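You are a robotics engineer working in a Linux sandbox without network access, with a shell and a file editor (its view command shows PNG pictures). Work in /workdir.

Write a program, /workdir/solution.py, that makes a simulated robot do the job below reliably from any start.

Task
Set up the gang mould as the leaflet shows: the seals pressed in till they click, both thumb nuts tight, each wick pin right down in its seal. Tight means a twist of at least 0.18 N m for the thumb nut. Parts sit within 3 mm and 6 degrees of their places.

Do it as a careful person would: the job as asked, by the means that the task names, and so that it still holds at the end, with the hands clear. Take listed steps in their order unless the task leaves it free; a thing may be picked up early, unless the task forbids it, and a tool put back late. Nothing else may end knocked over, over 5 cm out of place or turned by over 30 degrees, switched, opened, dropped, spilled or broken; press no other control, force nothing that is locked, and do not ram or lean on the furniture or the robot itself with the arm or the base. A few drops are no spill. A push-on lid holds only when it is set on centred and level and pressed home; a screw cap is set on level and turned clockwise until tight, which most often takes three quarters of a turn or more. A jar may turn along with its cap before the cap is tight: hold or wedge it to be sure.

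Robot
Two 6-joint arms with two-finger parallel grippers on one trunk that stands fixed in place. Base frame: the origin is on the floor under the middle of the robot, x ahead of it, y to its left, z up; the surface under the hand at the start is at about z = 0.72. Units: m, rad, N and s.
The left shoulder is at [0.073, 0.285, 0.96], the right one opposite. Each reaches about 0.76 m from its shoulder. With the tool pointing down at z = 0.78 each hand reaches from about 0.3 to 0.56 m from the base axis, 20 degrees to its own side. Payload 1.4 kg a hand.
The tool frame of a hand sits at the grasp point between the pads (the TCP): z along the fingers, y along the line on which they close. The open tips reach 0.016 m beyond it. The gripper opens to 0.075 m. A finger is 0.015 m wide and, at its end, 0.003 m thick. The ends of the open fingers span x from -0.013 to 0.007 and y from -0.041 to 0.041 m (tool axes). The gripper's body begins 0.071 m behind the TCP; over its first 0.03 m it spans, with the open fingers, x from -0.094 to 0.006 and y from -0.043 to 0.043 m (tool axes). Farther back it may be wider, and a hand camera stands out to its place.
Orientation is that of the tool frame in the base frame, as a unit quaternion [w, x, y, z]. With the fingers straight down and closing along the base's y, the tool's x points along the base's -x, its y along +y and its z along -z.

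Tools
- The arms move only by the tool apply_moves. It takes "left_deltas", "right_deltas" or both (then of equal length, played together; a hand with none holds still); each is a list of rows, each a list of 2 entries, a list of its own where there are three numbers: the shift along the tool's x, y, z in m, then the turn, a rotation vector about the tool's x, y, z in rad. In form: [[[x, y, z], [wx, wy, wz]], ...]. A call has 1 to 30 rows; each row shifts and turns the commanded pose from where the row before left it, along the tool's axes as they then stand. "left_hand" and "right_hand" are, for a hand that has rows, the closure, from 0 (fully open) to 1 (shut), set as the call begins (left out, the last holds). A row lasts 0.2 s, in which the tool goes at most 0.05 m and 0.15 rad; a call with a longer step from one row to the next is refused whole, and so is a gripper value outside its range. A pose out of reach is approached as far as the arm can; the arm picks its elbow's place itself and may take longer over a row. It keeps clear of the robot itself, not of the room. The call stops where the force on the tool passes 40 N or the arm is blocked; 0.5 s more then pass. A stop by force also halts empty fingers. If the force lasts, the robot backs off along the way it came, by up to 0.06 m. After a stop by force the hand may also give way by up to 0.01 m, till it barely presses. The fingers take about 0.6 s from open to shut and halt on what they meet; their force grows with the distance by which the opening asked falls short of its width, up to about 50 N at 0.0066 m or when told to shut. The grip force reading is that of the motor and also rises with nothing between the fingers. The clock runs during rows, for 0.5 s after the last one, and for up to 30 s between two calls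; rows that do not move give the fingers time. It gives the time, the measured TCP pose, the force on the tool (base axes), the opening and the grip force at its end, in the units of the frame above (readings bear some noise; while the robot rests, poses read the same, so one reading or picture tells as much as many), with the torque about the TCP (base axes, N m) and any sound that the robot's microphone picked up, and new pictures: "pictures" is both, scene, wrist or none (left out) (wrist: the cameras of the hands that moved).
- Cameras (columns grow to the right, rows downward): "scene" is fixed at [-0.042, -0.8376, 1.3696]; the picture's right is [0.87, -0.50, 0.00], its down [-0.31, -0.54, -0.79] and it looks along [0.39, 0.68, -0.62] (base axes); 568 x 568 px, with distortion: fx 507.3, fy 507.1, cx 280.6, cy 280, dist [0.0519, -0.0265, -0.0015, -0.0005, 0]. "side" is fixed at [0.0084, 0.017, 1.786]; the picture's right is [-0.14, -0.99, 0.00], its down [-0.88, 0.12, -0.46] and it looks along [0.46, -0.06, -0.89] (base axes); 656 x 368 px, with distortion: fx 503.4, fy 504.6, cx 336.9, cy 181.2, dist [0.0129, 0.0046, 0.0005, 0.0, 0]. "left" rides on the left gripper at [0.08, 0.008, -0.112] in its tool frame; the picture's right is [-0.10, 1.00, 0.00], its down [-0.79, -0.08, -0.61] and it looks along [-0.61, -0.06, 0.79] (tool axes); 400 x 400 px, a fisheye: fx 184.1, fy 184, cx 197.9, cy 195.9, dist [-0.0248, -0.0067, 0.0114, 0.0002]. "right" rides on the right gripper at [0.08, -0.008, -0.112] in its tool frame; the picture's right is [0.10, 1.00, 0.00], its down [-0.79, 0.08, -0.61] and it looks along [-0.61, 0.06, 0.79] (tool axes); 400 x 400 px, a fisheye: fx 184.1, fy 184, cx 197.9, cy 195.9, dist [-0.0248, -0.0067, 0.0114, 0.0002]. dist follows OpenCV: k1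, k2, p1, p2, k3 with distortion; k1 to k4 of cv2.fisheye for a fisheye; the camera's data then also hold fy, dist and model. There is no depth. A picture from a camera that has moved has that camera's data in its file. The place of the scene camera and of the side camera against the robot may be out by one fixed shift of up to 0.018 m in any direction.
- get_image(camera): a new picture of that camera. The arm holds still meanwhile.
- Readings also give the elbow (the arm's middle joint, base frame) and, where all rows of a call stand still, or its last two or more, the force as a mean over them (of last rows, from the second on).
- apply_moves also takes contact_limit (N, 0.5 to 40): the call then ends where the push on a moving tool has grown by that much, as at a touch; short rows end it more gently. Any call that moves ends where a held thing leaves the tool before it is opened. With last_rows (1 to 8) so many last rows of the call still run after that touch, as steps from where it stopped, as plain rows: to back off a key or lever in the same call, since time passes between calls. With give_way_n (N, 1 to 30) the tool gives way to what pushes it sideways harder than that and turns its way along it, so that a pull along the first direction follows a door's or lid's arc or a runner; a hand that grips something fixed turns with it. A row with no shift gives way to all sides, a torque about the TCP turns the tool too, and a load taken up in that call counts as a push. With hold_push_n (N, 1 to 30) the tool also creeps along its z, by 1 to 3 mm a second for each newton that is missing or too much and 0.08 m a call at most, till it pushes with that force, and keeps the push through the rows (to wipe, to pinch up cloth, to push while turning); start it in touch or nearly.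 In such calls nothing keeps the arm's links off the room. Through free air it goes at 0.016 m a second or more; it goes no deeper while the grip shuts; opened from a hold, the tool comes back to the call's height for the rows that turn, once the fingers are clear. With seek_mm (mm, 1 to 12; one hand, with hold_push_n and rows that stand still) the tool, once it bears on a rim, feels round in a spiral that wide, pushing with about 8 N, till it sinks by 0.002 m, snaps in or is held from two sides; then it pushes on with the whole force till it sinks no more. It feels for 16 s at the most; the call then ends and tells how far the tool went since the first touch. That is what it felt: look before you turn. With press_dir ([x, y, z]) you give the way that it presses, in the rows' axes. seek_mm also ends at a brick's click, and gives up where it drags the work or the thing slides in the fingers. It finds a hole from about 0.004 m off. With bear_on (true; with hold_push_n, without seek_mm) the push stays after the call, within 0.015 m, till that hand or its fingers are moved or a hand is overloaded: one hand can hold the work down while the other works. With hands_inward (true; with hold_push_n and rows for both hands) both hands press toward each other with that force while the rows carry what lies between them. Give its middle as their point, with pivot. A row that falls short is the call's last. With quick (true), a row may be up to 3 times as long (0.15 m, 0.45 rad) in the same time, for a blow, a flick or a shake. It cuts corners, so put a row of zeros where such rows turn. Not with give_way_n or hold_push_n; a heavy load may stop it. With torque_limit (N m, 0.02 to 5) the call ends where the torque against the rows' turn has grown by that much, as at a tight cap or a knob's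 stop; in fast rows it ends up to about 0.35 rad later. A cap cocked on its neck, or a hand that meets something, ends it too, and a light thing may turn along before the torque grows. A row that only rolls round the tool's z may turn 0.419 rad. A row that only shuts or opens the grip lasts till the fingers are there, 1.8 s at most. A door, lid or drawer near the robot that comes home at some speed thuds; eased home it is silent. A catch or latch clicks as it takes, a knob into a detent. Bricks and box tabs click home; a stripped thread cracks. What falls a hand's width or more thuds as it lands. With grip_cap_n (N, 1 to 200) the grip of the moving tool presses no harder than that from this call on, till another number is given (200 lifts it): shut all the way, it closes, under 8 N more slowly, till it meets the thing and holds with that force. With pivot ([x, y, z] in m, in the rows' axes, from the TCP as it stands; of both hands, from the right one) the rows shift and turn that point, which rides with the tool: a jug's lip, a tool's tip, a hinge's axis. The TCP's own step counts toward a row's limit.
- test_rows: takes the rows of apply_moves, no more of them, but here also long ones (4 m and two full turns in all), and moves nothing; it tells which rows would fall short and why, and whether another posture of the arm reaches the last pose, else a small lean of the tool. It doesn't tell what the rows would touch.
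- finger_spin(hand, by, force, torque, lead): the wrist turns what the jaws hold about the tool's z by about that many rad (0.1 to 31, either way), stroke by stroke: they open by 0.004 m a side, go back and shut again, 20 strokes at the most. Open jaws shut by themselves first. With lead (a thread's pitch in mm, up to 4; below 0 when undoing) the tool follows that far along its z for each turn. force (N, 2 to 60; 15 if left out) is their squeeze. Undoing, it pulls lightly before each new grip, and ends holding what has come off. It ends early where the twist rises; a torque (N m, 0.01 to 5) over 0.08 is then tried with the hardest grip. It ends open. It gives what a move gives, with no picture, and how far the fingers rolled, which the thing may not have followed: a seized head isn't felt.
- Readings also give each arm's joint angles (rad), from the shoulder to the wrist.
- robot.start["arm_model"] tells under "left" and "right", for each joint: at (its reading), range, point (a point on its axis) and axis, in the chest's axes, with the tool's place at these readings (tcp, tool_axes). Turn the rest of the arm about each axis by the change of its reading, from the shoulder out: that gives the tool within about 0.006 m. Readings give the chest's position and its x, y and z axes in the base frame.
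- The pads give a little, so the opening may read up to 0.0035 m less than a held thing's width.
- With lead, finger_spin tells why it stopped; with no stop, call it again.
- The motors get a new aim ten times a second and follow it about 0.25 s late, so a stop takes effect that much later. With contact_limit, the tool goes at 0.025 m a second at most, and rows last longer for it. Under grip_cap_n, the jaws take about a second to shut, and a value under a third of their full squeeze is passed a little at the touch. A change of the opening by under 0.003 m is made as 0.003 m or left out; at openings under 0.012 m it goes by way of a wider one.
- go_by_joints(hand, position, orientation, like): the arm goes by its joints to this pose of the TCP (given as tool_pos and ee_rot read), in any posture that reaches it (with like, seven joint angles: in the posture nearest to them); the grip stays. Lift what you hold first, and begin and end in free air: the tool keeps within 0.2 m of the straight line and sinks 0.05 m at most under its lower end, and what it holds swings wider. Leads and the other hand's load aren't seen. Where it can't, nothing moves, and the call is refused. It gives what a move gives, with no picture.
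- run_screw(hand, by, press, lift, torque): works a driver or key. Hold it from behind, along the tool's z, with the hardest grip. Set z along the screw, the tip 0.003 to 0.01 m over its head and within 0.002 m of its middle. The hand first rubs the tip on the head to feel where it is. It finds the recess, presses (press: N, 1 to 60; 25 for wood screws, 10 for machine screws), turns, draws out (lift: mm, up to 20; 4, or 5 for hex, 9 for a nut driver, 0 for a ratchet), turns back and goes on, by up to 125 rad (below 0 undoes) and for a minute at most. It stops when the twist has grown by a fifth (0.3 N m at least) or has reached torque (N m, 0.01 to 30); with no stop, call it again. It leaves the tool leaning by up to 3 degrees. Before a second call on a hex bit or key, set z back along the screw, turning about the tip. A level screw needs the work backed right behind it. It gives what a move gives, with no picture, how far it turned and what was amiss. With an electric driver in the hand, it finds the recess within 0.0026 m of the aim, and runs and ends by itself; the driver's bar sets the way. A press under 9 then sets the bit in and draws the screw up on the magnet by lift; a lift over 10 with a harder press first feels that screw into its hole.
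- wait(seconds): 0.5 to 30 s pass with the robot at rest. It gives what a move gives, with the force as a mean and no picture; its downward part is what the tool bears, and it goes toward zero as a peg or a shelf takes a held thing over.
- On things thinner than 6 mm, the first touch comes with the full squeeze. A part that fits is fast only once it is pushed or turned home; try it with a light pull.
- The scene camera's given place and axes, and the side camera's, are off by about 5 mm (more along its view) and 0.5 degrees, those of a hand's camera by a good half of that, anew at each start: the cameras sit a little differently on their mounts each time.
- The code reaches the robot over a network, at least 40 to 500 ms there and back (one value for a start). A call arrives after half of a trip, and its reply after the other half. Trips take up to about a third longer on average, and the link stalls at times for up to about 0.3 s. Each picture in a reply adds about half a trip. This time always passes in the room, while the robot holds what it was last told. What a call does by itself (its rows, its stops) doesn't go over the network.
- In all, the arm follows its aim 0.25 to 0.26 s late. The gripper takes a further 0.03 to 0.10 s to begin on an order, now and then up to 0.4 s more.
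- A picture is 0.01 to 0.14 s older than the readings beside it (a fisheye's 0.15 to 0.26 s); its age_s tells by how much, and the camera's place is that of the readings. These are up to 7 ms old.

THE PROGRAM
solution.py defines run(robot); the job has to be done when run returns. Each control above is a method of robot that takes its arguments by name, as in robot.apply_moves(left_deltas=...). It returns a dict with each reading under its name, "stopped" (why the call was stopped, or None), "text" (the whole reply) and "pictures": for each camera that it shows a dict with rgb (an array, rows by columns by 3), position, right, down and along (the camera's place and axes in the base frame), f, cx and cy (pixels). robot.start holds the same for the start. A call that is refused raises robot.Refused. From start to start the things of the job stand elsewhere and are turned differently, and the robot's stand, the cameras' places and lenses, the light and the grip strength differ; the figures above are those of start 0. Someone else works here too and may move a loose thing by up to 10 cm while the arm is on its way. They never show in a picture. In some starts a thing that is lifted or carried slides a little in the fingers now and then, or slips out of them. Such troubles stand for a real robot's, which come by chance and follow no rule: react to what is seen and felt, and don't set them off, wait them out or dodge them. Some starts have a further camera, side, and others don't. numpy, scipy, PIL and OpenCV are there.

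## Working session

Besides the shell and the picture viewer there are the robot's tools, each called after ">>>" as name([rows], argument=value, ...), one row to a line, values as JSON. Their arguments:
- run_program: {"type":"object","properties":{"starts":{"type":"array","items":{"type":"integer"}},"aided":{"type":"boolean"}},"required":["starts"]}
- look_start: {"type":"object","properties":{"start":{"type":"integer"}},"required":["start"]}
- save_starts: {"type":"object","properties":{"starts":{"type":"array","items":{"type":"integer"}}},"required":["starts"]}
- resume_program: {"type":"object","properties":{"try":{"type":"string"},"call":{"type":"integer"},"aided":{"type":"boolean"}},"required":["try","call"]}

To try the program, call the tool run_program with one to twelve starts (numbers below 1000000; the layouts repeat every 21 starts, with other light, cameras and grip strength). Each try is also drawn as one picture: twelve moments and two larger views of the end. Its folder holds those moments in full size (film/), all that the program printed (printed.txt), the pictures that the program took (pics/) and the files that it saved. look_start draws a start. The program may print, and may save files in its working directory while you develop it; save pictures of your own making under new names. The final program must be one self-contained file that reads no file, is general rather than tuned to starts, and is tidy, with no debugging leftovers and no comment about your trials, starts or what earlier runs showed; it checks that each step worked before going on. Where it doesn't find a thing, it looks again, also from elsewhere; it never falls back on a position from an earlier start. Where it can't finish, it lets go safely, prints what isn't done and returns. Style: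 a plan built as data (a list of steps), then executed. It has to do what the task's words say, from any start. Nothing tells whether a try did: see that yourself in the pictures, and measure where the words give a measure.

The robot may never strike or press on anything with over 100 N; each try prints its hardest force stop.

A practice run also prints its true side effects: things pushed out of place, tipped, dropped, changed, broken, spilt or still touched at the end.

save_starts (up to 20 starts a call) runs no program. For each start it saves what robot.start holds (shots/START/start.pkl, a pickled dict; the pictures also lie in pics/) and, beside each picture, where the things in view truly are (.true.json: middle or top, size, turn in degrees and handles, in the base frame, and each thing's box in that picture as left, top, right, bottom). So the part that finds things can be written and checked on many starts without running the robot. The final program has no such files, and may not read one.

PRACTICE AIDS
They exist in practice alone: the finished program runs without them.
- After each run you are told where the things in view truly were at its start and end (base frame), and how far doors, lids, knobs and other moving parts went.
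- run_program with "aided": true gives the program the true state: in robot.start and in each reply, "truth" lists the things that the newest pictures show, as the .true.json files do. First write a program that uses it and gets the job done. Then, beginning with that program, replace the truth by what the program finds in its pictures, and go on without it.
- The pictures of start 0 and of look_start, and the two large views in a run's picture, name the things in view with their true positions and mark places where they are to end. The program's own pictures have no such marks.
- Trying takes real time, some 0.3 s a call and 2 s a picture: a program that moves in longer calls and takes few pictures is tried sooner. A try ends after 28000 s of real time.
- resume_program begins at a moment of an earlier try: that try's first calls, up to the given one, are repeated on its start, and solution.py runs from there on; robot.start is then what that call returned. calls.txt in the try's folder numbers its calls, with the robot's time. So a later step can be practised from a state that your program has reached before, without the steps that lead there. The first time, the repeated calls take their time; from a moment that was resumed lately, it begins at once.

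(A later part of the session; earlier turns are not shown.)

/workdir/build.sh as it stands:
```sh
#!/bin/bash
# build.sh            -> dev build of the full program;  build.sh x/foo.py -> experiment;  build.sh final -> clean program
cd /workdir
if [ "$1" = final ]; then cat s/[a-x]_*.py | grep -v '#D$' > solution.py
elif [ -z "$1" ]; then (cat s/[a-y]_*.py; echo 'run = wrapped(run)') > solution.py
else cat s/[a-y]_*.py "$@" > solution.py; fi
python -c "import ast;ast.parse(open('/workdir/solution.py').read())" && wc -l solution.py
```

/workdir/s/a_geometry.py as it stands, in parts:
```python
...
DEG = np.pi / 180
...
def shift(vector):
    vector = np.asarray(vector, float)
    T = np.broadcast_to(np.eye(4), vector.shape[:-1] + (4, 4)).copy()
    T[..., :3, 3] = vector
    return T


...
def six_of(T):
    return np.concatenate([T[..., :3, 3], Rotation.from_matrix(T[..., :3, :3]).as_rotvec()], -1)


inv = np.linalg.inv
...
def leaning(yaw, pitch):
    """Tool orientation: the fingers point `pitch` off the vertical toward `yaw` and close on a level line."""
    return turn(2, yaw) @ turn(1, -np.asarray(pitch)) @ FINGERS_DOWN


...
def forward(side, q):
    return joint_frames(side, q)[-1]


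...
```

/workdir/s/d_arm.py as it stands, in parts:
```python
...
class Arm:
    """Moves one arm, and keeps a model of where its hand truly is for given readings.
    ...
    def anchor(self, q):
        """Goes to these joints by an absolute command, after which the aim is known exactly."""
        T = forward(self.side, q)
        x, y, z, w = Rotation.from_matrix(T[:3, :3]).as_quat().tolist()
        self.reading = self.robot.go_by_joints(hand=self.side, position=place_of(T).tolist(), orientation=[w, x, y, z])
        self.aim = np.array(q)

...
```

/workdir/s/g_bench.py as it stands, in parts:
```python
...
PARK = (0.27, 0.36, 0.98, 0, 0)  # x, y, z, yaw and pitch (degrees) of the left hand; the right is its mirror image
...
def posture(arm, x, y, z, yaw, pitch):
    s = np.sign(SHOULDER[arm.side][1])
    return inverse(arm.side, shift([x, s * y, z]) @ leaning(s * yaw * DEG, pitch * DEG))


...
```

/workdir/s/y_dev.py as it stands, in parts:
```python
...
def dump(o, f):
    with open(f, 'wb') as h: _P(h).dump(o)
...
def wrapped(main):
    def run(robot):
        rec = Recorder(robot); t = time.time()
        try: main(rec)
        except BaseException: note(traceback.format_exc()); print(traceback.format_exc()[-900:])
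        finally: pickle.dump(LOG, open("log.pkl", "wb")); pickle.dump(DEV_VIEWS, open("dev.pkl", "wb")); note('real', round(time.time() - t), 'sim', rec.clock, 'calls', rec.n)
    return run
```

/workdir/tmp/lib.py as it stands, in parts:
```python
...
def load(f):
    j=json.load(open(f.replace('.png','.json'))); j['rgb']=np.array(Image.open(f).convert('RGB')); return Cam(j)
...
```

```bash
cd /workdir && cat s/f_paths.py s/g_bench.py s/y_dev.py x/e1.py tmp/core.py tmp/replay.py
```

```text
# ---------------------------------------------------------------- keeping clear of things


def load_balls(shape, in_hand):
    """Balls that fill a held thing, in the tool's frame."""
    balls = []
    for _, y, hx, hy, radius, z0, z1 in shape.solids:
        size = min(max(radius, hx), max((z1 - z0) / 2, 0.004))
        ring = [(np.cos(a), np.sin(a)) for a in np.arange(8) * np.pi / 4] if radius > size else [(0, 0)]
        spots = [(u * (radius - size), y + v * (radius - size)) for u, v in ring] if radius else \
            product((size - hx, hx - size), np.linspace(size - hy, hy - size, 20))
        heights = np.linspace(z0 + size, z1 - size, int((z1 - z0) / max(size, 0.01) + 0.7) or 1)
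        balls += [[*carry(in_hand, [*spot, z]), size] for spot in spots for z in heights]
    return np.array(balls)


def clearance(tools, balls, things):
    """The least gap between balls that ride on each tool pose and the table or the (shape, pose) pairs."""
    centres = carry(np.nan_to_num(tools), balls[:, :3])
    gaps = np.minimum((centres[..., 2] - TABLE - balls[:, 3]).min(-1) + 0.004, 0.05)
    for shape, pose in things:
        local = carry(inv(pose), centres)
        reach = abs(shape.solids[:, :2]) + shape.solids[:, 2:4] + shape.solids[:, 4:5]
        near = (abs(local[..., :2]) < reach.max(0) + balls[:, 3:] + 0.05).all(-1)
        gap = np.full(near.shape, 0.05)
        gap[near] = shape.distance(local[near])
        gaps = np.minimum(gaps, np.where(near, gap - balls[:, 3], 0.05).min(-1))
    return gaps


def line(start, end, count=12):
    """Tool poses on the straight way between two poses."""
    part = np.linspace(0, 1, count + 1)[1:, None]
    poses = start @ rigid(part * six_of(inv(start) @ end) * [0, 0, 0, 1, 1, 1])
    poses[:, :3, 3] = place_of(start) + part * (place_of(end) - place_of(start))
    return poses


def find_way(arm, goal, balls, things):
    """Joint angles of a short way from the arm's aim to the goal that keeps clear of the things."""
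    def gaps(path):
        return clearance(arm.tool(path), balls, things)

    def leg(a, b):
        length = norm(place_of(forward(arm.side, a) - forward(arm.side, b))) + 0.15 * abs(a - b).max()
        return np.linspace(a, b, int(length / 0.008) + 2), length

    def clear(path):
        ends = [max(gap, 0.0) * 0.7 - 0.002 * (gap < 0.002) + 0.25 * norm(place_of(forward(arm.side, path) - pose))
                for gap, pose in zip(end_gaps, end_poses)]
        return (gaps(path) >= np.minimum(np.minimum(*ends), 0.015) + min(end_gaps.min(), 0)).all()

    def exits(q):
        """Stops near one end of the way that the arm can get to directly."""
        pose = forward(arm.side, q)
        inward = (SHOULDER[arm.side] - place_of(pose)) * [1, 1, 0]
        found = []
        for up, back in product((0, 0.025, 0.05, 0.08, 0.12, 0.17), (0, 0.1, 0.25, 0.4)):
            stop = inverse(arm.side, shift(up * Z + back * inward) @ pose)
            if joint_room(stop) < 0.02:
                stop = inverse(arm.side, shift(back * inward) @ pose) - [0, 2 * up, 0, 0, 0, 0]
            if joint_room(stop) > 0.01 or up == back == 0:
                path, length = leg(q, stop if up or back else q)
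                if not (up or back) or clear(path):
                    found.append((path, length))
        return found

    end_poses = forward(arm.side, np.array([arm.aim, goal]))
    end_gaps = gaps(np.array([arm.aim, goal]))
    middle, _ = leg(arm.aim, goal)
    if clear(middle):
        return middle
    ways = [(first, *leg(first[-1], last[-1]), last, a + b) for (first, a), (last, b) in product(exits(arm.aim), exits(goal))]
    for first, middle, _, last, _ in sorted(ways, key=lambda way: way[2] + way[4]):
        if clear(middle[::4]) and clear(middle):
            return np.vstack([first, middle, last[::-1]])
    raise Trouble(f"there is no free way for the {arm.side} hand")


# ---------------------------------------------------------------- the bench and what stands on it


@dataclass(eq=False)
class Kind:
    """A kind of part: how it is found, gripped and seated."""
    name: str
    shape: Shape
    spot: tuple  # colour, height, and the radii of the spot and of its surround
    grip_at: float  # height of the finger tips above its foot
    width: float  # across the fingers
    squeeze: float
    seat: float  # height of its foot in the mould
    entry: float  # length of the straight way down into its seat
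    exit: float = 0.012  # length of the straight way up from where it waits


@dataclass(eq=False)
class Part:
    kind: Kind
    pose: np.ndarray
    seated: bool = False

    @property
    def body(self):
        return self.kind.shape, self.pose


SEALS = Kind("seal", SEAL, (redness, 0.013, (0, 0.014), (0.024, 0.034)), 0.013, 0.031, 20, 0.012, 0.012)
TUBES = Kind("tube", TUBE, (darkness, 0.104, (0, 0.013), (0.018, 0.026)), 0.085, 0.038, 30, 0.02, 0.018)
PLATES = Kind("plate", PLATE, (), 0.001, 0.056, 200, 0.0965, 0.045)
NUTS = Kind("nut", NUT, (brassiness, 0.015, (0.004, 0.013), (0.021, 0.03)), 0.012, 0.03, 20, 0.1045, 0.035)
CAPS = Kind("cap", CAP, (greenness, 0.013, (0.01, 0.022), (0.03, 0.04)), 0.008, 0.046, 15, 0.113, 0.018)
PINS = Kind("pin", PIN, (darkness, 0.141, (0, 0.006), (0.012, 0.02)), 0.131, 0.013, 30, 0.018, 0.125, 0.045)

TIP = np.array([0.003, 0, 0.012])  # the middle of the finger tips' round ends, in the tool frame
PARK = (0.27, 0.36, 0.98, 0, 0)  # x, y, z, yaw and pitch (degrees) of the left hand; the right is its mirror image
LOOKOUTS = [(0.36, 0.32, 0.95, 0, -5), (0.48, 0.36, 0.96, 10, 20), (0.46, 0.26, 0.95, -45, 15),
            (0.42, 0.10, 0.94, -80, 10), (0.38, -0.04, 0.94, -45, 18), (0.33, 0.04, 0.94, -25, -3),
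            (0.47, 0.07, 0.94, -10, 22), (0.40, 0.14, 0.95, 25, 10)]


def posture(arm, x, y, z, yaw, pitch):
    s = np.sign(SHOULDER[arm.side][1])
    return inverse(arm.side, shift([x, s * y, z]) @ leaning(s * yaw * DEG, pitch * DEG))


class Bench:
    """Both arms, and where everything is as far as the pictures tell."""

    def __init__(self, robot):
        self.robot = robot
        self.arms = [Arm(robot, side) for side in SHOULDER]
        self.base = self.leaflet = self.rack = self.rest = None
        self.parts = []

    def survey(self):
        """Calibrates both arms and finds everything on the table."""
        views = {}
        for arm in self.arms:
            arm.anchor(posture(arm, *PARK))
        for arm in self.arms:
            views[arm] = []
            for lookout in LOOKOUTS:
                arm.glide([posture(arm, *lookout)])
                views[arm].append(arm.snap())
            arm.glide([posture(arm, *PARK)])
            arm.calibrate_mount(views[arm])
        everything = sum(views.values(), [])
        self.rest = find_plate(everything)
        for rough, arm in product((True, False), self.arms):
            calibrate(arm, views[arm], [(PLATE, self.rest)], rough)
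        self.base = find_base(everything, self.rest)
        for arm in self.arms:
            calibrate(arm, views[arm], [(PLATE, self.rest), (BASE, self.base)], False)
        self.leaflet = find_leaflet(everything, self.base)
        self.rack = find_rack(self.spots(everything, PINS))
        self.parts = [Part(PLATES, self.rest)]
        self.parts += [Part(PINS, self.rack @ shift([0, y, 0.004])) for y in RACK_HOLES]
        for kind, count in ((SEALS, 4), (TUBES, 4), (NUTS, 2), (CAPS, 4)):
            self.parts += [Part(kind, standing(*xy)) for xy in best_spots(self.spots(everything, kind), count, 0.25)]
        for part in self.parts[1:]:
            match = fit(everything, [part.body], spread(0.003, 1e-5, 1e-5, 1e-5), (3, 2, 1.5, 1))
            note(part.kind.name, mm(place_of(part.pose)), mm(place_of(match.pose)), match.count, round(match.support, 2))  #D
            part.pose = match.pose

    def spots(self, views, kind):
        colour, height, inner, outer = kind.spot
        scores = spot_map(views, colour, TABLE + height, inner, outer).astype(np.float32)
        local = carry(inv(self.base), np.concatenate([GRID, 0 * GRID[..., :1]], -1))
        return scores * ((abs(local[..., 0] - 0.035) < 0.29) & (abs(local[..., 1] - 0.02) < 0.6))

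    def obstacles(self, arm, *but):
        other = next(a for a in self.arms if a is not arm)
        return ([(BASE, self.base), (LEAFLET, self.leaflet), (RACK, self.rack), (HAND, other.tool())]
                + [part.body for part in self.parts if part not in but])

    def landmarks(self):
        plate = self.parts[0]
        return [(BASE, self.base)] + [plate.body] * (plate.pose is self.rest)

    def look(self, arm, held=None):
        """A picture whose camera pose is pinned to the mould, if enough of the mould shows."""
        view = arm.snap()
        view.mask_hand(arm.mount)
        arm.nearby = np.eye(4)
        view.pose = arm.camera()
        if held:
            held[0].pose = arm.tool() @ held[1]
        before = view.pose  #D
        match = sight(view, self.landmarks(), (0.002, 0.006), (3, 2, 1.5, 1, 1), [part.body for part in self.parts])
        note('   look', len(LOG) - 1, match and (match.count, round(match.support, 2), mm(carry(view.pose @ inv(before), place_of(arm.tool())) - place_of(arm.tool()))))  #D
        if match:
            arm.sightings.append((view.q, view.pose, match.covariance))
            arm.calibrate()
            arm.nearby = view.pose @ inv(arm.camera())
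        DEV_VIEWS.append((len(LOG) - 1, view.__dict__, arm.mount, [(p.kind.name, p.pose) for p in self.parts], self.base))  #D
        return view

    def travel(self, arm, tool, held=None):
        """Takes the hand, and what it holds, by a free way to a pose."""
        arm.nearby = np.eye(4)
        balls = hand_balls(max(arm.opening, FULL_OPENING * (1 - arm.closure)))
        if held:
            balls = np.vstack([balls, load_balls(held[0].kind.shape, held[1])])
        arm.glide(find_way(arm, arm.joints_for(tool), balls, self.obstacles(arm, *(held or ())[:1])))

    def rate(self, arm, part, holds, poses, rise, opening):
        """The cost of having a part at each of the poses, for each way of holding it; infinite if impossible."""
        tools = poses[None] @ inv(holds)[:, None]
        stops = np.stack([tools, shift(rise / 2 * Z) @ tools, shift(rise * Z) @ tools, tools @ shift(-BACK_OFF * Z)], 2)
        q = arm.joints_for(stops)
        room = joint_room(q).min(-1)
        costs = np.full(room.shape, np.inf)
        able = room > 0.02
        if able.any():
            balls, things = hand_balls(opening), self.obstacles(arm, part)
            fingers, bulk = (clearance(stops[able], b, things).min(-1) for b in np.split(balls, [-17]))
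            pitch = np.arccos(-tools[able][:, 2, 2])
            costs[able] = np.where((fingers > 0) & (bulk > 0), 0, np.inf) + (
                np.exp(-fingers / 0.003) + 2 * np.exp(-bulk / 0.006) + 2 * np.exp(-room[able] / 0.08)
                + 1.5 * pitch ** 2 + 0.08 * q[able][:, 0, 5] ** 2)
        return costs


BACK_OFF = 0.04
HAND = Shape([block(0.1, 0.05, -0.25, 0.02)])
PITCHES = np.arange(-10, 66, 5) * DEG
YAWS = np.arange(-140, 141, 10) * DEG


def hold_of(kind, pitch, yaw=0.0, along=0.0):
    """The pose in the tool's frame of a part that is gripped with the hand leaning so."""
    return inv(shift([0, along, kind.grip_at]) @ leaning(yaw, pitch) @ shift(-TIP))


# ---- development wrapper
import pickle, io, os, time, traceback
LOG = []; DEV_VIEWS = []
def note(*a):
    with open('notes.txt', 'a') as f: print(*a, file=f)
def mm(v): return np.round(np.asarray(v) * 1000, 1).tolist()
class Recorder:
    def __init__(s, robot): s.r = robot; s.start = robot.start; s.Refused = robot.Refused; s.n = 0; s.clock = robot.start['clock']; LOG.append(('start', {}, dict(robot.start)))
    def __getattr__(s, name):
        f = getattr(s.r, name)
        def call(**kw):
            r = f(**kw); s.n += 1; s.clock = r.get('clock', s.clock); LOG.append((name, kw, dict(r))); return r
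        return call
def _rebuild(name): return object.__new__(globals()[name])
class _P(pickle.Pickler):
    def persistent_id(s, o):
        if isinstance(o, Recorder): return ('robot',)
        if isinstance(o, type) and globals().get(o.__name__) is o and o.__module__ == Arm.__module__: return ('g', o.__name__)
        if o is _rebuild: return ('g', '_rebuild')
        if type(o).__name__ in ('Shape', 'Kind'):
            for k, v in globals().items():
                if v is o: return ('g', k)
    def reducer_override(s, o):
        if type(o).__module__ == Arm.__module__ and globals().get(type(o).__name__) is type(o): return _rebuild, (type(o).__name__,), o.__dict__
        return NotImplemented
def dump(o, f):
    with open(f, 'wb') as h: _P(h).dump(o)
def undump(f, robot=None):
    class U(pickle.Unpickler):
        def persistent_load(s, i): return robot if i[0] == 'robot' else globals()[i[1]]
    return U(open(f, 'rb')).load()
def checkpoint(job, label):
    rec = job.robot; os.makedirs('ck', exist_ok=True)
    dump((rec.n, job), 'ck/%04d_%.2f_%s.pkl' % (rec.n, rec.clock, label.replace(' ', '-')))
    note('== ck', rec.n, 't', rec.clock, label)
def resumed(rec):
    if rec.start['clock'] == 0: return None
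    import glob
    f = open('/workdir/ckpt/use.txt').read().split()
    f = min(f, key=lambda x: abs(float(os.path.basename(x).split('_')[1]) - rec.start['clock']))
    rec.n, job = undump(f, rec); note('resumed', f, rec.start['clock']); return job
def wrapped(main):
    def run(robot):
        rec = Recorder(robot); t = time.time()
        try: main(rec)
        except BaseException: note(traceback.format_exc()); print(traceback.format_exc()[-900:])
        finally: pickle.dump(LOG, open("log.pkl", "wb")); pickle.dump(DEV_VIEWS, open("dev.pkl", "wb")); note('real', round(time.time() - t), 'sim', rec.clock, 'calls', rec.n)
    return run
def main(robot):
    b = resumed(robot)
    if b is None:
        b = Bench(robot); b.survey(); checkpoint(b, 'surveyed')
    L, R = b.arms
    for kind, arm in ((SEALS, L), (TUBES, L), (NUTS, R), (CAPS, R), (PINS, R)):
        if kind is NUTS: b.travel(L, forward('left', posture(L, *PARK)))
        for pitch in (10, 25, 40):
            H = hold_of(kind, np.array([pitch * DEG])); best = []
            for p in b.parts:
                if p.kind is kind:
                    poses = standing(*place_of(p.pose), YAWS); c = b.rate(arm, p, H, poses, .01, .07)[0]; best.append((c.min(), poses[c.argmin()], p))
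            c, pose, p = min(best, key=lambda t: t[0]); note(kind.name, pitch, c, mm(place_of(pose)), np.degrees(yaw_of(pose)))
            if not np.isfinite(c): continue
            T = pose @ inv(H[0]); arm.open_to(.07)
            b.travel(arm, T @ shift(-BACK_OFF * Z)); b.look(arm)
            arm.slide(T); arm.settle(T, TIP, .3 * MM, 5); b.look(arm)
            arm.slide(T @ shift(-BACK_OFF * Z))
    # base close-ups
    for pitch, yaw in ((20, 20), (35, 30), (30, 70)):
        T = b.base @ shift([0, -.05, .035]) @ leaning(yaw * DEG, pitch * DEG); b.travel(R, T); b.look(R)
    T = b.base @ shift([0, -.14, .15]) @ leaning(10 * DEG, 30 * DEG); b.travel(R, T); b.look(R)
    T = b.base @ shift([-.01, -.14, .11]) @ leaning(10 * DEG, 45 * DEG); R.slide(T); b.look(R); R.slide(T @ shift(-.04 * Z))
    # finger tips on the base top
    for pitch in (10, 25, 40):
        R.open_to(.054); T = b.base @ shift([0, -.027, BASE_TOP + .008]) @ leaning(0, pitch * DEG) @ shift(-TIP)
        if joint_room(R.joints_for(T)) < .02: continue
        b.travel(R, shift(.02 * Z) @ T); R.slide(T); b.look(R)
        for k in range(1, 8):
            R.glide([R.joints_for(shift(-k * .002 * Z) @ T)]); note('touch', pitch, k, mm(carry(inv(b.base) @ R.tool(), TIP)), R.reading['right_wrist_force'])
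        b.look(R); note('touch', mm(carry(inv(b.base) @ R.tool(), TIP))); R.slide(shift(.03 * Z) @ T)
run = wrapped(main)
import glob,pickle,sys,os,json,time
for _f in sorted(glob.glob('/workdir/s/[a-x]_*.py')): exec(compile(open(_f).read(),_f,'exec'))
from PIL import Image
np.set_printoptions(precision=4,suppress=True,linewidth=200)
def save(a,f='/workdir/tmp/a.png'): Image.fromarray(np.clip(a,0,255).astype(np.uint8)).save(f)
def up(a,k): return cv2.resize(a,None,fx=k,fy=k,interpolation=cv2.INTER_CUBIC)
def tile(ims,cols):
    h=max(i.shape[0] for i in ims); w=max(i.shape[1] for i in ims); rows=(len(ims)+cols-1)//cols
    W=np.zeros((rows*h,cols*w,3),np.uint8)
    for k,i in enumerate(ims): W[k//cols*h:k//cols*h+i.shape[0],k%cols*w:k%cols*w+i.shape[1]]=i
    return W
def read_q(r,side):
    w,x,y,z=r[side+'_ee_rot']; T=shift(r[side+'_tool_pos']); T[:3,:3]=Rotation.from_quat([x,y,z,w]).as_matrix(); return inverse(side,T)
def views_of(run,skip=1):
    out=[];last={}
    for e in pickle.load(open(run+'/log.pkl','rb'))[:]:
        r=e[2]; last={**last,**r}
        if skip: skip-=1; continue
        for n,p in r.get('pictures',{}).items():
            if n in SHOULDER: out.append(View(p,n,read_q(last,n),last[n+'_gripper_width']))
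    return out
def pinhole(v,target,half,n=400,things=(),blockers=(),upv=Z):
    "upright pinhole crop around a point, with model edges drawn"
    z=np.array(target,float)-v.eye; d=norm(z); z/=d; x=np.cross(z,upv); x/=norm(x); y=np.cross(z,x)
    t=half/d*np.linspace(-1,1,n)
    im=np.clip(cv2.remap(v.rgb,v.project(v.eye+z+t[None,:,None]*x+t[:,None,None]*y).astype(np.float32),None,cv2.INTER_LANCZOS4),0,255)
    for shape,pose in things:
        P=visible_edges(v,shape,pose,blockers)[0]-v.eye
        for u in (np.c_[P@x,P@y]/(P@z)[:,None]/(half/d)+1)*(n-1)/2:
            if np.all(abs(u)<1e4): cv2.circle(im,(int(round(u[0]*16)),int(round(u[1]*16))),14,(0,255,255),-1,cv2.LINE_AA,4)
    return im
def loadv(run):
    D,plate,base=pickle.load(open(run+'/views.pkl','rb')); V=[]
    for d in D: v=object.__new__(View); v.__dict__=d; V.append(v)
    return V,plate,base
def truths(s):
    out={}
    for f in glob.glob('/workdir/shots/%d/pics/*.true.json'%(s%21)):
        T=json.load(open(f)); T=T['things'] if isinstance(T,dict) else T
        for t in T: out[(t['name'],tuple(t['centre']))]=t
    return list(out.values())
def gauge(s,plate):
    t=[t for t in truths(s) if t['name']=='clamp plate'][0]
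    return plate@inv(standing(*t['centre'][:2],PLATE_REST,(t['yaw']+90)*DEG))
# runs solution.py against a recorded log for its first calls, then against an ideal arm (no pictures of worth): catches crashes early
import sys,pickle,os,numpy as np
src=open('/workdir/solution.py').read(); log=pickle.load(open(sys.argv[1]+'/log.pkl','rb')); os.makedirs('/workdir/tmp/rp',exist_ok=True); os.chdir('/workdir/tmp/rp'); open('notes.txt','w')
exec(src)
class Fake:
    class Refused(Exception): pass
    start=log[0][2]; n=0
    def __getattr__(s,name):
        def f(**kw):
            s.n+=1
            if s.n<len(log) and s.n<int(sys.argv[2]) and log[s.n][0]==name:
                r=log[s.n][2]; s.last=r; s.pics={**s.__dict__.get('pics',{}),**r.get('pictures',{})}; return r
            if len(sys.argv)>3: raise KeyboardInterrupt
            r=dict(s.last); r['stopped']=None
            for h in SHOULDER:
                if h+'_deltas' in kw:
                    T=forward(h,sys._getframe(2).f_locals['self'].aim)
                    if s.__dict__.get('more'): T=s.T
                    for row in kw[h+'_deltas']:
                        assert norm(row[0])<=.05 and norm(row[1])<=.15,row
                        T=T@rigid(np.r_[row[0],row[1]])
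                    s.T=T; s.more=len(kw[h+'_deltas'])==30
                    x,y,z,w=Rotation.from_matrix(T[:3,:3]).as_quat(); r[h+'_ee_rot']=[w,x,y,z]; r[h+'_tool_pos']=place_of(T); r['pictures']=s.pics; r['clock']+=.2*len(kw[h+'_deltas'])+.5
            s.last=r; return r
        return f
run(Fake())
```

>>> run_program(starts=[9], aided=true)

```text
start 9: the program ran to its end; ended at 79 s after 39 calls; force stops 0; side effects: none; picture: runs/007_start9/film.png
truly, at the start (base frame, m): mould tube middle [0.404, 0.394, 0.772], turned 115.0 degrees; centring cap middle [0.636, -0.354, 0.729], turned 35.0 degrees; wick pin middle [0.559, -0.266, 0.797], turned -90.0 degrees; mould tube middle [0.335, 0.217, 0.772], turned -16.0 degrees; centring cap middle [0.486, -0.396, 0.729], turned -82.0 degrees; wick pin middle [0.559, -0.312, 0.797], turned -90.0 degrees; mould tube middle [0.5, 0.3, 0.772], turned -168.0 degrees; centring cap middle [0.263, -0.065, 0.729], turned -88.0 degrees; wick pin middle [0.56, -0.357, 0.797], turned -90.0 degrees; mould tube middle [0.689, 0.257, 0.772], turned 151.0 degrees; centring cap middle [0.402, -0.477, 0.729], turned 43.0 degrees; wick pin middle [0.561, -0.404, 0.797], turned -90.0 degrees; clamp plate middle [0.34, -0.035, 0.736], turned -90.0 degrees; tip seal middle [0.266, 0.09, 0.729], turned -69.0 degrees; tip seal middle [0.306, 0.341, 0.729], turned 119.0 degrees; tip seal middle [0.468, 0.211, 0.729], turned -86.0 degrees
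truly, at the end (base frame, m): mould tube middle [0.404, 0.394, 0.772], turned 115.0 degrees; centring cap middle [0.636, -0.354, 0.729], turned 35.0 degrees; wick pin middle [0.559, -0.266, 0.797], turned -90.0 degrees; mould tube middle [0.335, 0.217, 0.772], turned -16.0 degrees; centring cap middle [0.486, -0.396, 0.729], turned -82.0 degrees; wick pin middle [0.559, -0.312, 0.797], turned -90.0 degrees; mould tube middle [0.5, 0.3, 0.772], turned -168.0 degrees; centring cap middle [0.263, -0.065, 0.729], turned -88.0 degrees; wick pin middle [0.56, -0.357, 0.797], turned -90.0 degrees; mould tube middle [0.689, 0.257, 0.772], turned 151.0 degrees; centring cap middle [0.402, -0.477, 0.729], turned 43.0 degrees; wick pin middle [0.561, -0.404, 0.797], turned -90.0 degrees; clamp plate middle [0.34, -0.035, 0.736], turned -90.0 degrees; tip seal middle [0.266, 0.09, 0.729], turned -69.0 degrees; tip seal middle [0.306, 0.341, 0.729], turned 119.0 degrees; tip seal middle [0.468, 0.211, 0.729], turned -86.0 degrees
Traceback (most recent call last):
  File "solution.py", line 1033, in run
    try: main(rec)
         ~~~~^^^^^
  File "solution.py", line 1053, in main
    arm.slide(T); arm.settle(T, TIP, .3 * MM, 5); b.look(arm)
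    ~~~~~~~~~^^^
  File "solution.py", line 583, in slide
    self.glide(path + np.linspace(1, 0, len(path) + 1)[1:, None] * (self.aim - self.q), speed)
    ~~~~~~~~~~^^^^^^^^^^^^^^^^^^^^^^^^^^^^^^^^^^^^^^^^^^^^^^^^^^^^^^^^^^^^^^^^^^^^^^^^^^^^^^^^
  File "solution.py", line 569, in glide
    self.play(np.stack([np.interp(marks, rows, joint) for joint in path.T], 1), rest)
    ~~~~~~~~~^^^^^^^^^^^^^^^^^^^^^^^^^^^^^^^^^^^^^^^^^^^^^^^^^^^^^^^^^^^^^^^^^^^^^^^^
  File "solution.py", line 557, in play
    raise Trouble(f"the {self.side} arm stopped: {halted}")
<run_path>.Trouble: the left arm stopped: left hand out of reach, approached as far as the arm can
```

```bash
cd /workdir && cat runs/007_start9/notes.txt; tail -12 runs/007_start9/calls.txt; python - <<'E'
import pickle
L=pickle.load(open('/workdir/runs/007_start9/log.pkl','rb'))
for e in L[-3:]:
    print(e[0], {k:v for k,v in e[1].items()}); print(e[2]['text'][:1500])
E
```

```text
pin [574.8, -400.8, 724.0] [573.3, -401.5, 724.0] 93 0.61
pin [571.6, -354.9, 724.0] [570.0, -354.7, 724.0] 130 0.69
pin [568.4, -309.1, 724.0] [567.3, -310.3, 724.0] 168 0.76
pin [565.2, -263.2, 724.0] [565.7, -264.7, 724.0] 187 0.77
seal [456.0, 206.0, 720.0] [458.7, 208.3, 720.0] 587 0.8
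seal [262.0, 80.0, 720.0] [261.2, 79.9, 720.0] 491 0.76
seal [410.0, 310.0, 720.0] [412.4, 312.1, 720.0] 471 0.79
seal [292.0, 330.0, 720.0] [293.0, 333.7, 720.0] 282 0.55
tube [488.0, 298.0, 720.0] [487.2, 297.5, 720.0] 1174 0.7
tube [676.0, 260.0, 720.0] [677.0, 260.9, 720.0] 1238 0.66
tube [390.0, 390.0, 720.0] [389.0, 388.3, 720.0] 852 0.77
tube [326.0, 210.0, 720.0] [326.0, 209.1, 720.0] 1097 0.74
nut [462.0, -290.0, 720.0] [462.9, -292.3, 720.0] 481 0.91
nut [376.0, -330.0, 720.0] [378.8, -333.5, 720.0] 535 0.73
cap [496.0, -394.0, 720.0] [497.7, -397.1, 720.0] 322 0.76
cap [416.0, -478.0, 720.0] [417.5, -481.9, 720.0] 237 0.8
cap [642.0, -348.0, 720.0] [645.0, -350.4, 720.0] 400 0.8
cap [264.0, -74.0, 720.0] [263.6, -74.8, 720.0] 407 0.76
== ck 36 t 63.8 surveyed
seal 10 0.0628673754949708 [261.2, 79.9, 720.0] -29.999999999999996
   look 38 (73, np.float64(0.96), [0.8, 0.3, 0.2])
Traceback (most recent call last):
  File "solution.py", line 1033, in run
    try: main(rec)
         ~~~~^^^^^
  File "solution.py", line 1053, in main
    arm.slide(T); arm.settle(T, TIP, .3 * MM, 5); b.look(arm)
    ~~~~~~~~~^^^
  File "solution.py", line 583, in slide
    self.glide(path + np.linspace(1, 0, len(path) + 1)[1:, None] * (self.aim - self.q), speed)
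    ~~~~~~~~~~^^^^^^^^^^^^^^^^^^^^^^^^^^^^^^^^^^^^^^^^^^^^^^^^^^^^^^^^^^^^^^^^^^^^^^^^^^^^^^^^
  File "solution.py", line 569, in glide
    self.play(np.stack([np.interp(marks, rows, joint) for joint in path.T], 1), rest)
    ~~~~~~~~~^^^^^^^^^^^^^^^^^^^^^^^^^^^^^^^^^^^^^^^^^^^^^^^^^^^^^^^^^^^^^^^^^^^^^^^^
  File "solution.py", line 557, in play
    raise Trouble(f"the {self.side} arm stopped: {halted}")
<run_path>.Trouble: the left arm stopped: left hand out of reach, approached as far as the arm can

real 67 sim 78.7 calls 39
28 49.7 s apply_moves
29 50.7 s apply_moves
30 53.1 s apply_moves
31 54.1 s apply_moves
32 56.5 s apply_moves
33 57.5 s apply_moves
34 60.1 s apply_moves
35 61.1 s apply_moves
36 63.8 s apply_moves
37 76.0 s apply_moves
38 77.0 s apply_moves
39 78.7 s apply_moves
apply_moves {'left_deltas': [[[-0.0065543473587516, -0.007843381636970903, 0.006529257225708407], [-0.002286779490361459, -0.005927425037704134, 0.018343324576042257]], [[-0.011897054245677552, -0.016624382572911323, 0.013049016742301411], [-0.0035146762611881414, -0.012119659753587425, 0.03633013228929703]], [[-0.014849450825545507, -0.026873590102233336, 0.0194837840461749], [-0.0026655126217643103, -0.018676324808610253, 0.05366700344055958]], [[-0.011415371706915534, -0.028636600877411877, 0.01928662088992783], [0.00039794693256050596, -0.019037966736991582, 0.05277319066473417]], [[-0.007960472561190757, -0.029985493799168983, 0.018975209628554923], [0.0033991445335042974, -0.019150221513849403, 0.052000645708679454]], [[-0.004512837241875511, -0.030948309390871065, 0.01855848715271191], [0.006346143508682248, -0.019027222737114612, 0.05133487477924653]], [[-0.0010970155534057446, -0.03155572781308663, 0.01804644879673667], [0.009247481662956438, -0.018681727993225702, 0.05077363664767821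]], [[0.0022674075917771264, -0.03183174684994311, 0.01744445252418414], [0.012111201484518695, -0.01811948235853774, 0.05030986495054708]], [[0.005563156408501135, -0.03179684661901941, 0.01675553653881623], [0.014944273748177113, -0.017341541788893626, 0.04993673388016144]], [[0.008774488728229723, -0.0314696983921032, 0.01598136911832737], [0.01775286508877632, -0.016345257717952415, 0.049649381715669426]], [[0.005049487164986988, -0.009622538632762745, 0.017620752443616605], [0.006128194401647806, -0.0048763889825606576, 0.015483320560365336]], [[0.0023026221598042573, 0.0003454053889609676, 0.011904134210404704], [-2.1437073777911036e-17, 5.974157244508212e-17, 7.529990748889341e-17]]], 'left_hand': 0.06666666666666654}
clock: 76.0
left_tool_pos: [0.2582, 0.0935, 0.7856]
left_ee_rot: [0.079, 0.239, 0.967, -0.031]
left_wrist_force: [3.5, -2.6, -1.7]
left_moment: [0.02, 0.09, -0.12]
left_gripper_width: 0.0699
left_grasp_force: 0.0
left_joint angles: [0.777, 0.346, 0.0, 2.251, 0.377, 1.599, 0.29]
left_elbow: [0.138, 0.223, 1.2079]
right_tool_pos: [0.2723, -0.3597, 0.9818]
right_ee_rot: [0.0, 0.001, 1.0, -0.002]
right_wrist_force: [1.3, 1.0, 0.2]
right_moment: [-0.02, -0.05, 0.0]
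right_gripper_width: 0.075
right_grasp_force: 0.0
right_joint angles: [-0.227, -0.035, 0.0, 1.852, 1.323, 1.574, -0.225]
right_elbow: [0.0709, -0.302, 1.224]
left joints allow a turn about the tool's z of: [1.222, -1.745]
chest position: [-0.0, -0.0001, 0.96]
chest axes: [[1.0, 0.0, 0.0], [0.0, 1.0, 0.0], [0.0, 0.0, 1.0]]
apply_moves {'pictures': 'wrist', 'left_deltas': [[[0, 0, 0], [0, 0, 0]]], 'left_hand': 0.06666666666666654}
clock: 77.0
left_tool_pos: [0.2582, 0.094, 0.7848]
left_ee_rot: [0.079, 0.239, 0.967, -0.031]
left_wrist_force: [0.2, -0.9, -0.2]
left_mean force: [1.26, -0.97, -0.15]
left_moment: [0.0, 0.01, 0.0]
left_gripper_width: 0.0699
left_grasp_force: 0.0
left_joint angles: [0.777, 0.346, 0.0, 2.255, 0.374, 1.597, 0.29]
left_elbow: [0.138, 0.223, 1.2079]
right_tool_pos: [0.2723, -0.3598, 0.9818]
right_ee_rot: [0.0, 0.001, 1.0, -0.002]
right_wrist_force: [1.5, -0.5, -0.7]
right_mean force: [0.76, 0.18, 0.02]
right_moment: [-0.03, -0.02, 0.0]
right_gripper_width: 0.075
right_grasp_force: 0.0
right_joint angles: [-0.227, -0.035, 0.0, 1.852, 1.323, 1.574, -0.225]
right_elbow: [0.0709, -0.302, 1.224]
left joints allow a turn about the tool's z of: [1.222, -1.745]
chest position: [-0.0, -0.0001, 0.96]
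chest axes: [[1.0, 0.0, 0.0], [0.0, 1.0, 0.0], [0.0, 0.0, 1.0]]
apply_moves {'left_deltas': [[[3.507714444528354e-05, -4.092788714682438e-05, 0.004454533247928216], [0.0002080142915705803, -0.00011559239383232076, -2.1546454453231882e-05]], [[9.98123603987433e-05, -6.997564253241606e-05, 0.008907734766515518], [0.0003863758481612641, -0.00013166427808532157, -4.014050084451066e-05]], [[0.00012160530492583144, -0.00010514201093450581, 0.013362422304437516], [0.000580682014883504, -0.00019883185945163628, -6.008020311121788e-05]], [[6.088515563856811e-05, -6.901468922335119e-05, 0.008908335440872217], [0.0003878939014886765, -0.00013351469930507053, -3.99678597618157e-05]], [[3.192099561949435e-05, -3.177835961656883e-05, 0.004454359732501301], [0.00019416098009134087, -6.705569100676117e-05, -1.995644172632363e-05]]], 'left_hand': 0.06666666666666654}
clock: 78.7
left_tool_pos: [0.2608, 0.0908, 0.7644]
left_ee_rot: [0.078, 0.239, 0.967, -0.03]
left_wrist_force: [-1.1, 1.1, 1.0]
left_moment: [0.03, 0.03, 0.0]
left_gripper_width: 0.0699
left_grasp_force: 0.1
left_joint angles: [0.778, 0.422, 0.0, 2.255, 0.298, 1.597, 0.29]
left_elbow: [0.1509, 0.2099, 1.2009]
left hand out of reach, approached as far as the arm can: row 3 (row 3: the arm would meet the robot's body; short by 0.006 m and 0.0 rad)
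right_tool_pos: [0.2722, -0.3598, 0.9818]
right_ee_rot: [0.0, 0.001, 1.0, -0.002]
right_wrist_force: [0.9, 0.1, 0.2]
right_moment: [-0.04, -0.05, 0.0]
right_gripper_width: 0.075
right_grasp_force: 0.1
right_joint angles: [-0.227, -0.035, 0.0, 1.854, 1.323, 1.574, -0.225]
right_elbow: [0.0709, -0.302, 1.224]
left joints allow a turn about the tool's z of: [1.396, 0.0]
chest position: [-0.0, -0.0001, 0.96]
chest axes: [[1.0, 0.0, 0.0], [0.0, 1.0, 0.0], [0.0, 0.0, 1.0]]
```

View /workdir/runs/007_start9/film.png

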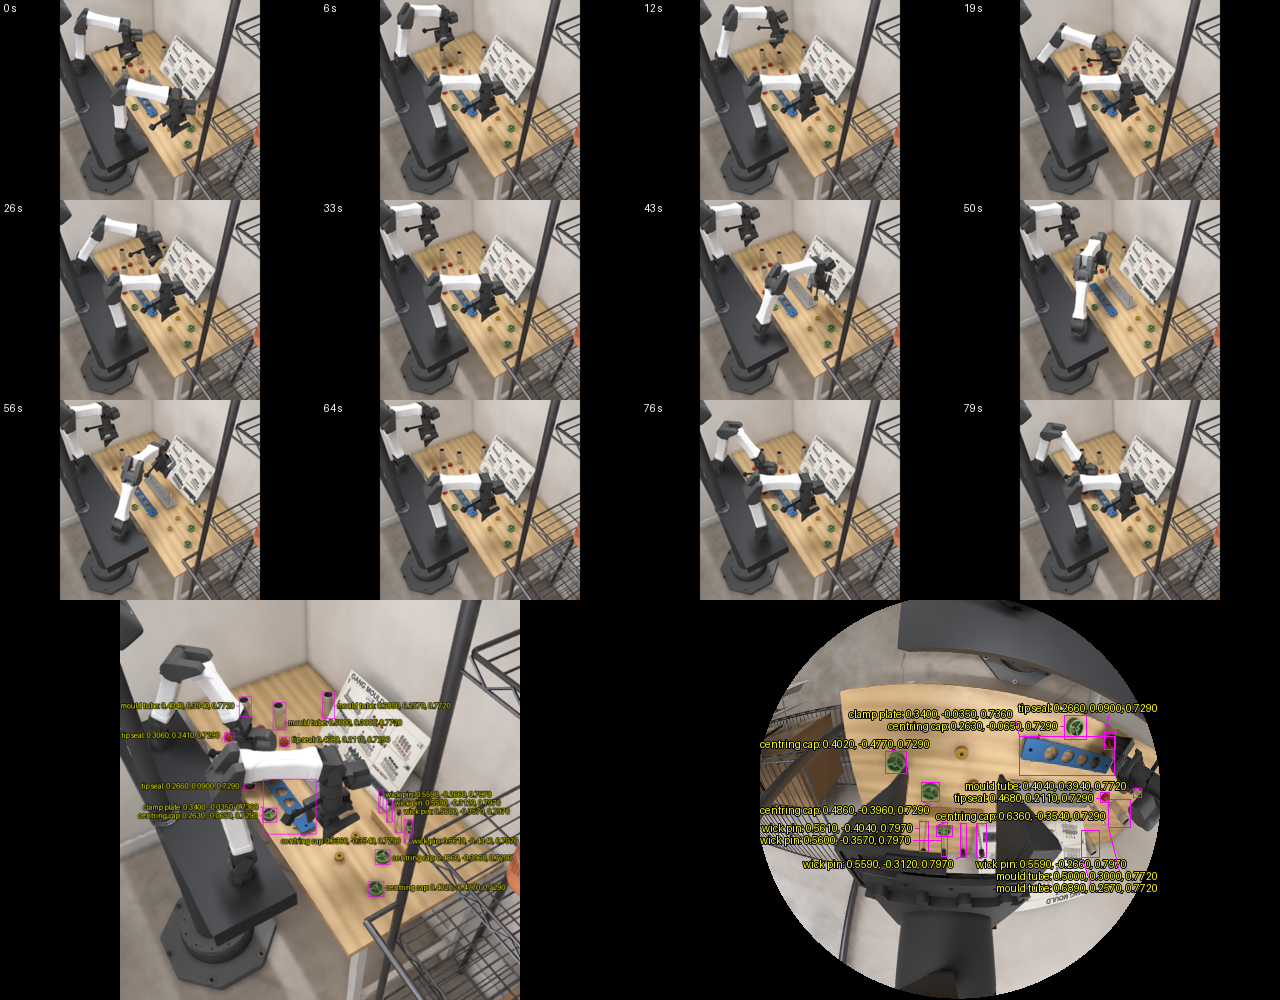

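```bash
cd /workdir && cat > x/body.py <<'E'
def main(robot):
    L, R = Arm(robot, 'left'), Arm(robot, 'right')
    for a in (L, R): a.anchor(posture(a, *PARK))
    out = []
    for y, z, pitch, yaw in product((-.05, .09, .3, .46), (.735, .77, .81, .86, .92), (0, 20), (-60, 0, 60)):
        if y == .3 and z > .8: continue
        poses = [forward('left', L.aim)] + [shift([x, y, z]) @ leaning(yaw * DEG, pitch * DEG) for x in np.linspace(.34, .145, 14)]
        poses = np.array(poses)
        rows = six_of(inv(poses[:-1]) @ poses[1:]).reshape(-1, 2, 3).tolist()
        try: r = robot.test_rows(left_deltas=rows)['text']
        except robot.Refused as e: r = 'REF ' + str(e)
        out.append(((y, z, pitch, yaw), r))
    pickle.dump(out, open('body.pkl', 'wb'))
run = wrapped(main)
E
./build.sh x/body.py
```

```text
1050 solution.py
```

>>> run_program(starts=[9], aided=true)

```text
start 9: the program ran to its end; ended at 37 s after 104 calls; force stops 0; side effects: none; picture: runs/008_start9/film.png
truly, at the start (base frame, m): mould tube middle [0.404, 0.394, 0.772], turned 115.0 degrees; centring cap middle [0.636, -0.354, 0.729], turned 35.0 degrees; wick pin middle [0.559, -0.266, 0.797], turned -90.0 degrees; mould tube middle [0.335, 0.217, 0.772], turned -16.0 degrees; centring cap middle [0.486, -0.396, 0.729], turned -82.0 degrees; wick pin middle [0.559, -0.312, 0.797], turned -90.0 degrees; mould tube middle [0.5, 0.3, 0.772], turned -168.0 degrees; centring cap middle [0.263, -0.065, 0.729], turned -88.0 degrees; wick pin middle [0.56, -0.357, 0.797], turned -90.0 degrees; mould tube middle [0.689, 0.257, 0.772], turned 151.0 degrees; centring cap middle [0.402, -0.477, 0.729], turned 43.0 degrees; wick pin middle [0.561, -0.404, 0.797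], turned -90.0 degrees; clamp plate middle [0.34, -0.035, 0.736], turned -90.0 degrees; tip seal middle [0.266, 0.09, 0.729], turned -69.0 degrees; tip seal middle [0.306, 0.341, 0.729], turned 119.0 degrees; tip seal middle [0.468, 0.211, 0.729], turned -86.0 degrees
truly, at the end (base frame, m): mould tube middle [0.404, 0.394, 0.772], turned 115.0 degrees; centring cap middle [0.636, -0.354, 0.729], turned 35.0 degrees; wick pin middle [0.559, -0.266, 0.797], turned -90.0 degrees; mould tube middle [0.335, 0.217, 0.772], turned -16.0 degrees; centring cap middle [0.486, -0.396, 0.729], turned -82.0 degrees; wick pin middle [0.559, -0.312, 0.797], turned -90.0 degrees; mould tube middle [0.5, 0.3, 0.772], turned -168.0 degrees; centring cap middle [0.263, -0.065, 0.729], turned -88.0 degrees; wick pin middle [0.56, -0.357, 0.797], turned -90.0 degrees; mould tube middle [0.689, 0.257, 0.772], turned 151.0 degrees; centring cap middle [0.402, -0.477, 0.729], turned 43.0 degrees; wick pin middle [0.561, -0.404, 0.797], turned -90.0 degrees; clamp plate middle [0.34, -0.035, 0.736], turned -90.0 degrees; tip seal middle [0.266, 0.09, 0.729], turned -69.0 degrees; tip seal middle [0.306, 0.341, 0.729], turned 119.0 degrees; tip seal middle [0.468, 0.211, 0.729], turned -86.0 degrees
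```

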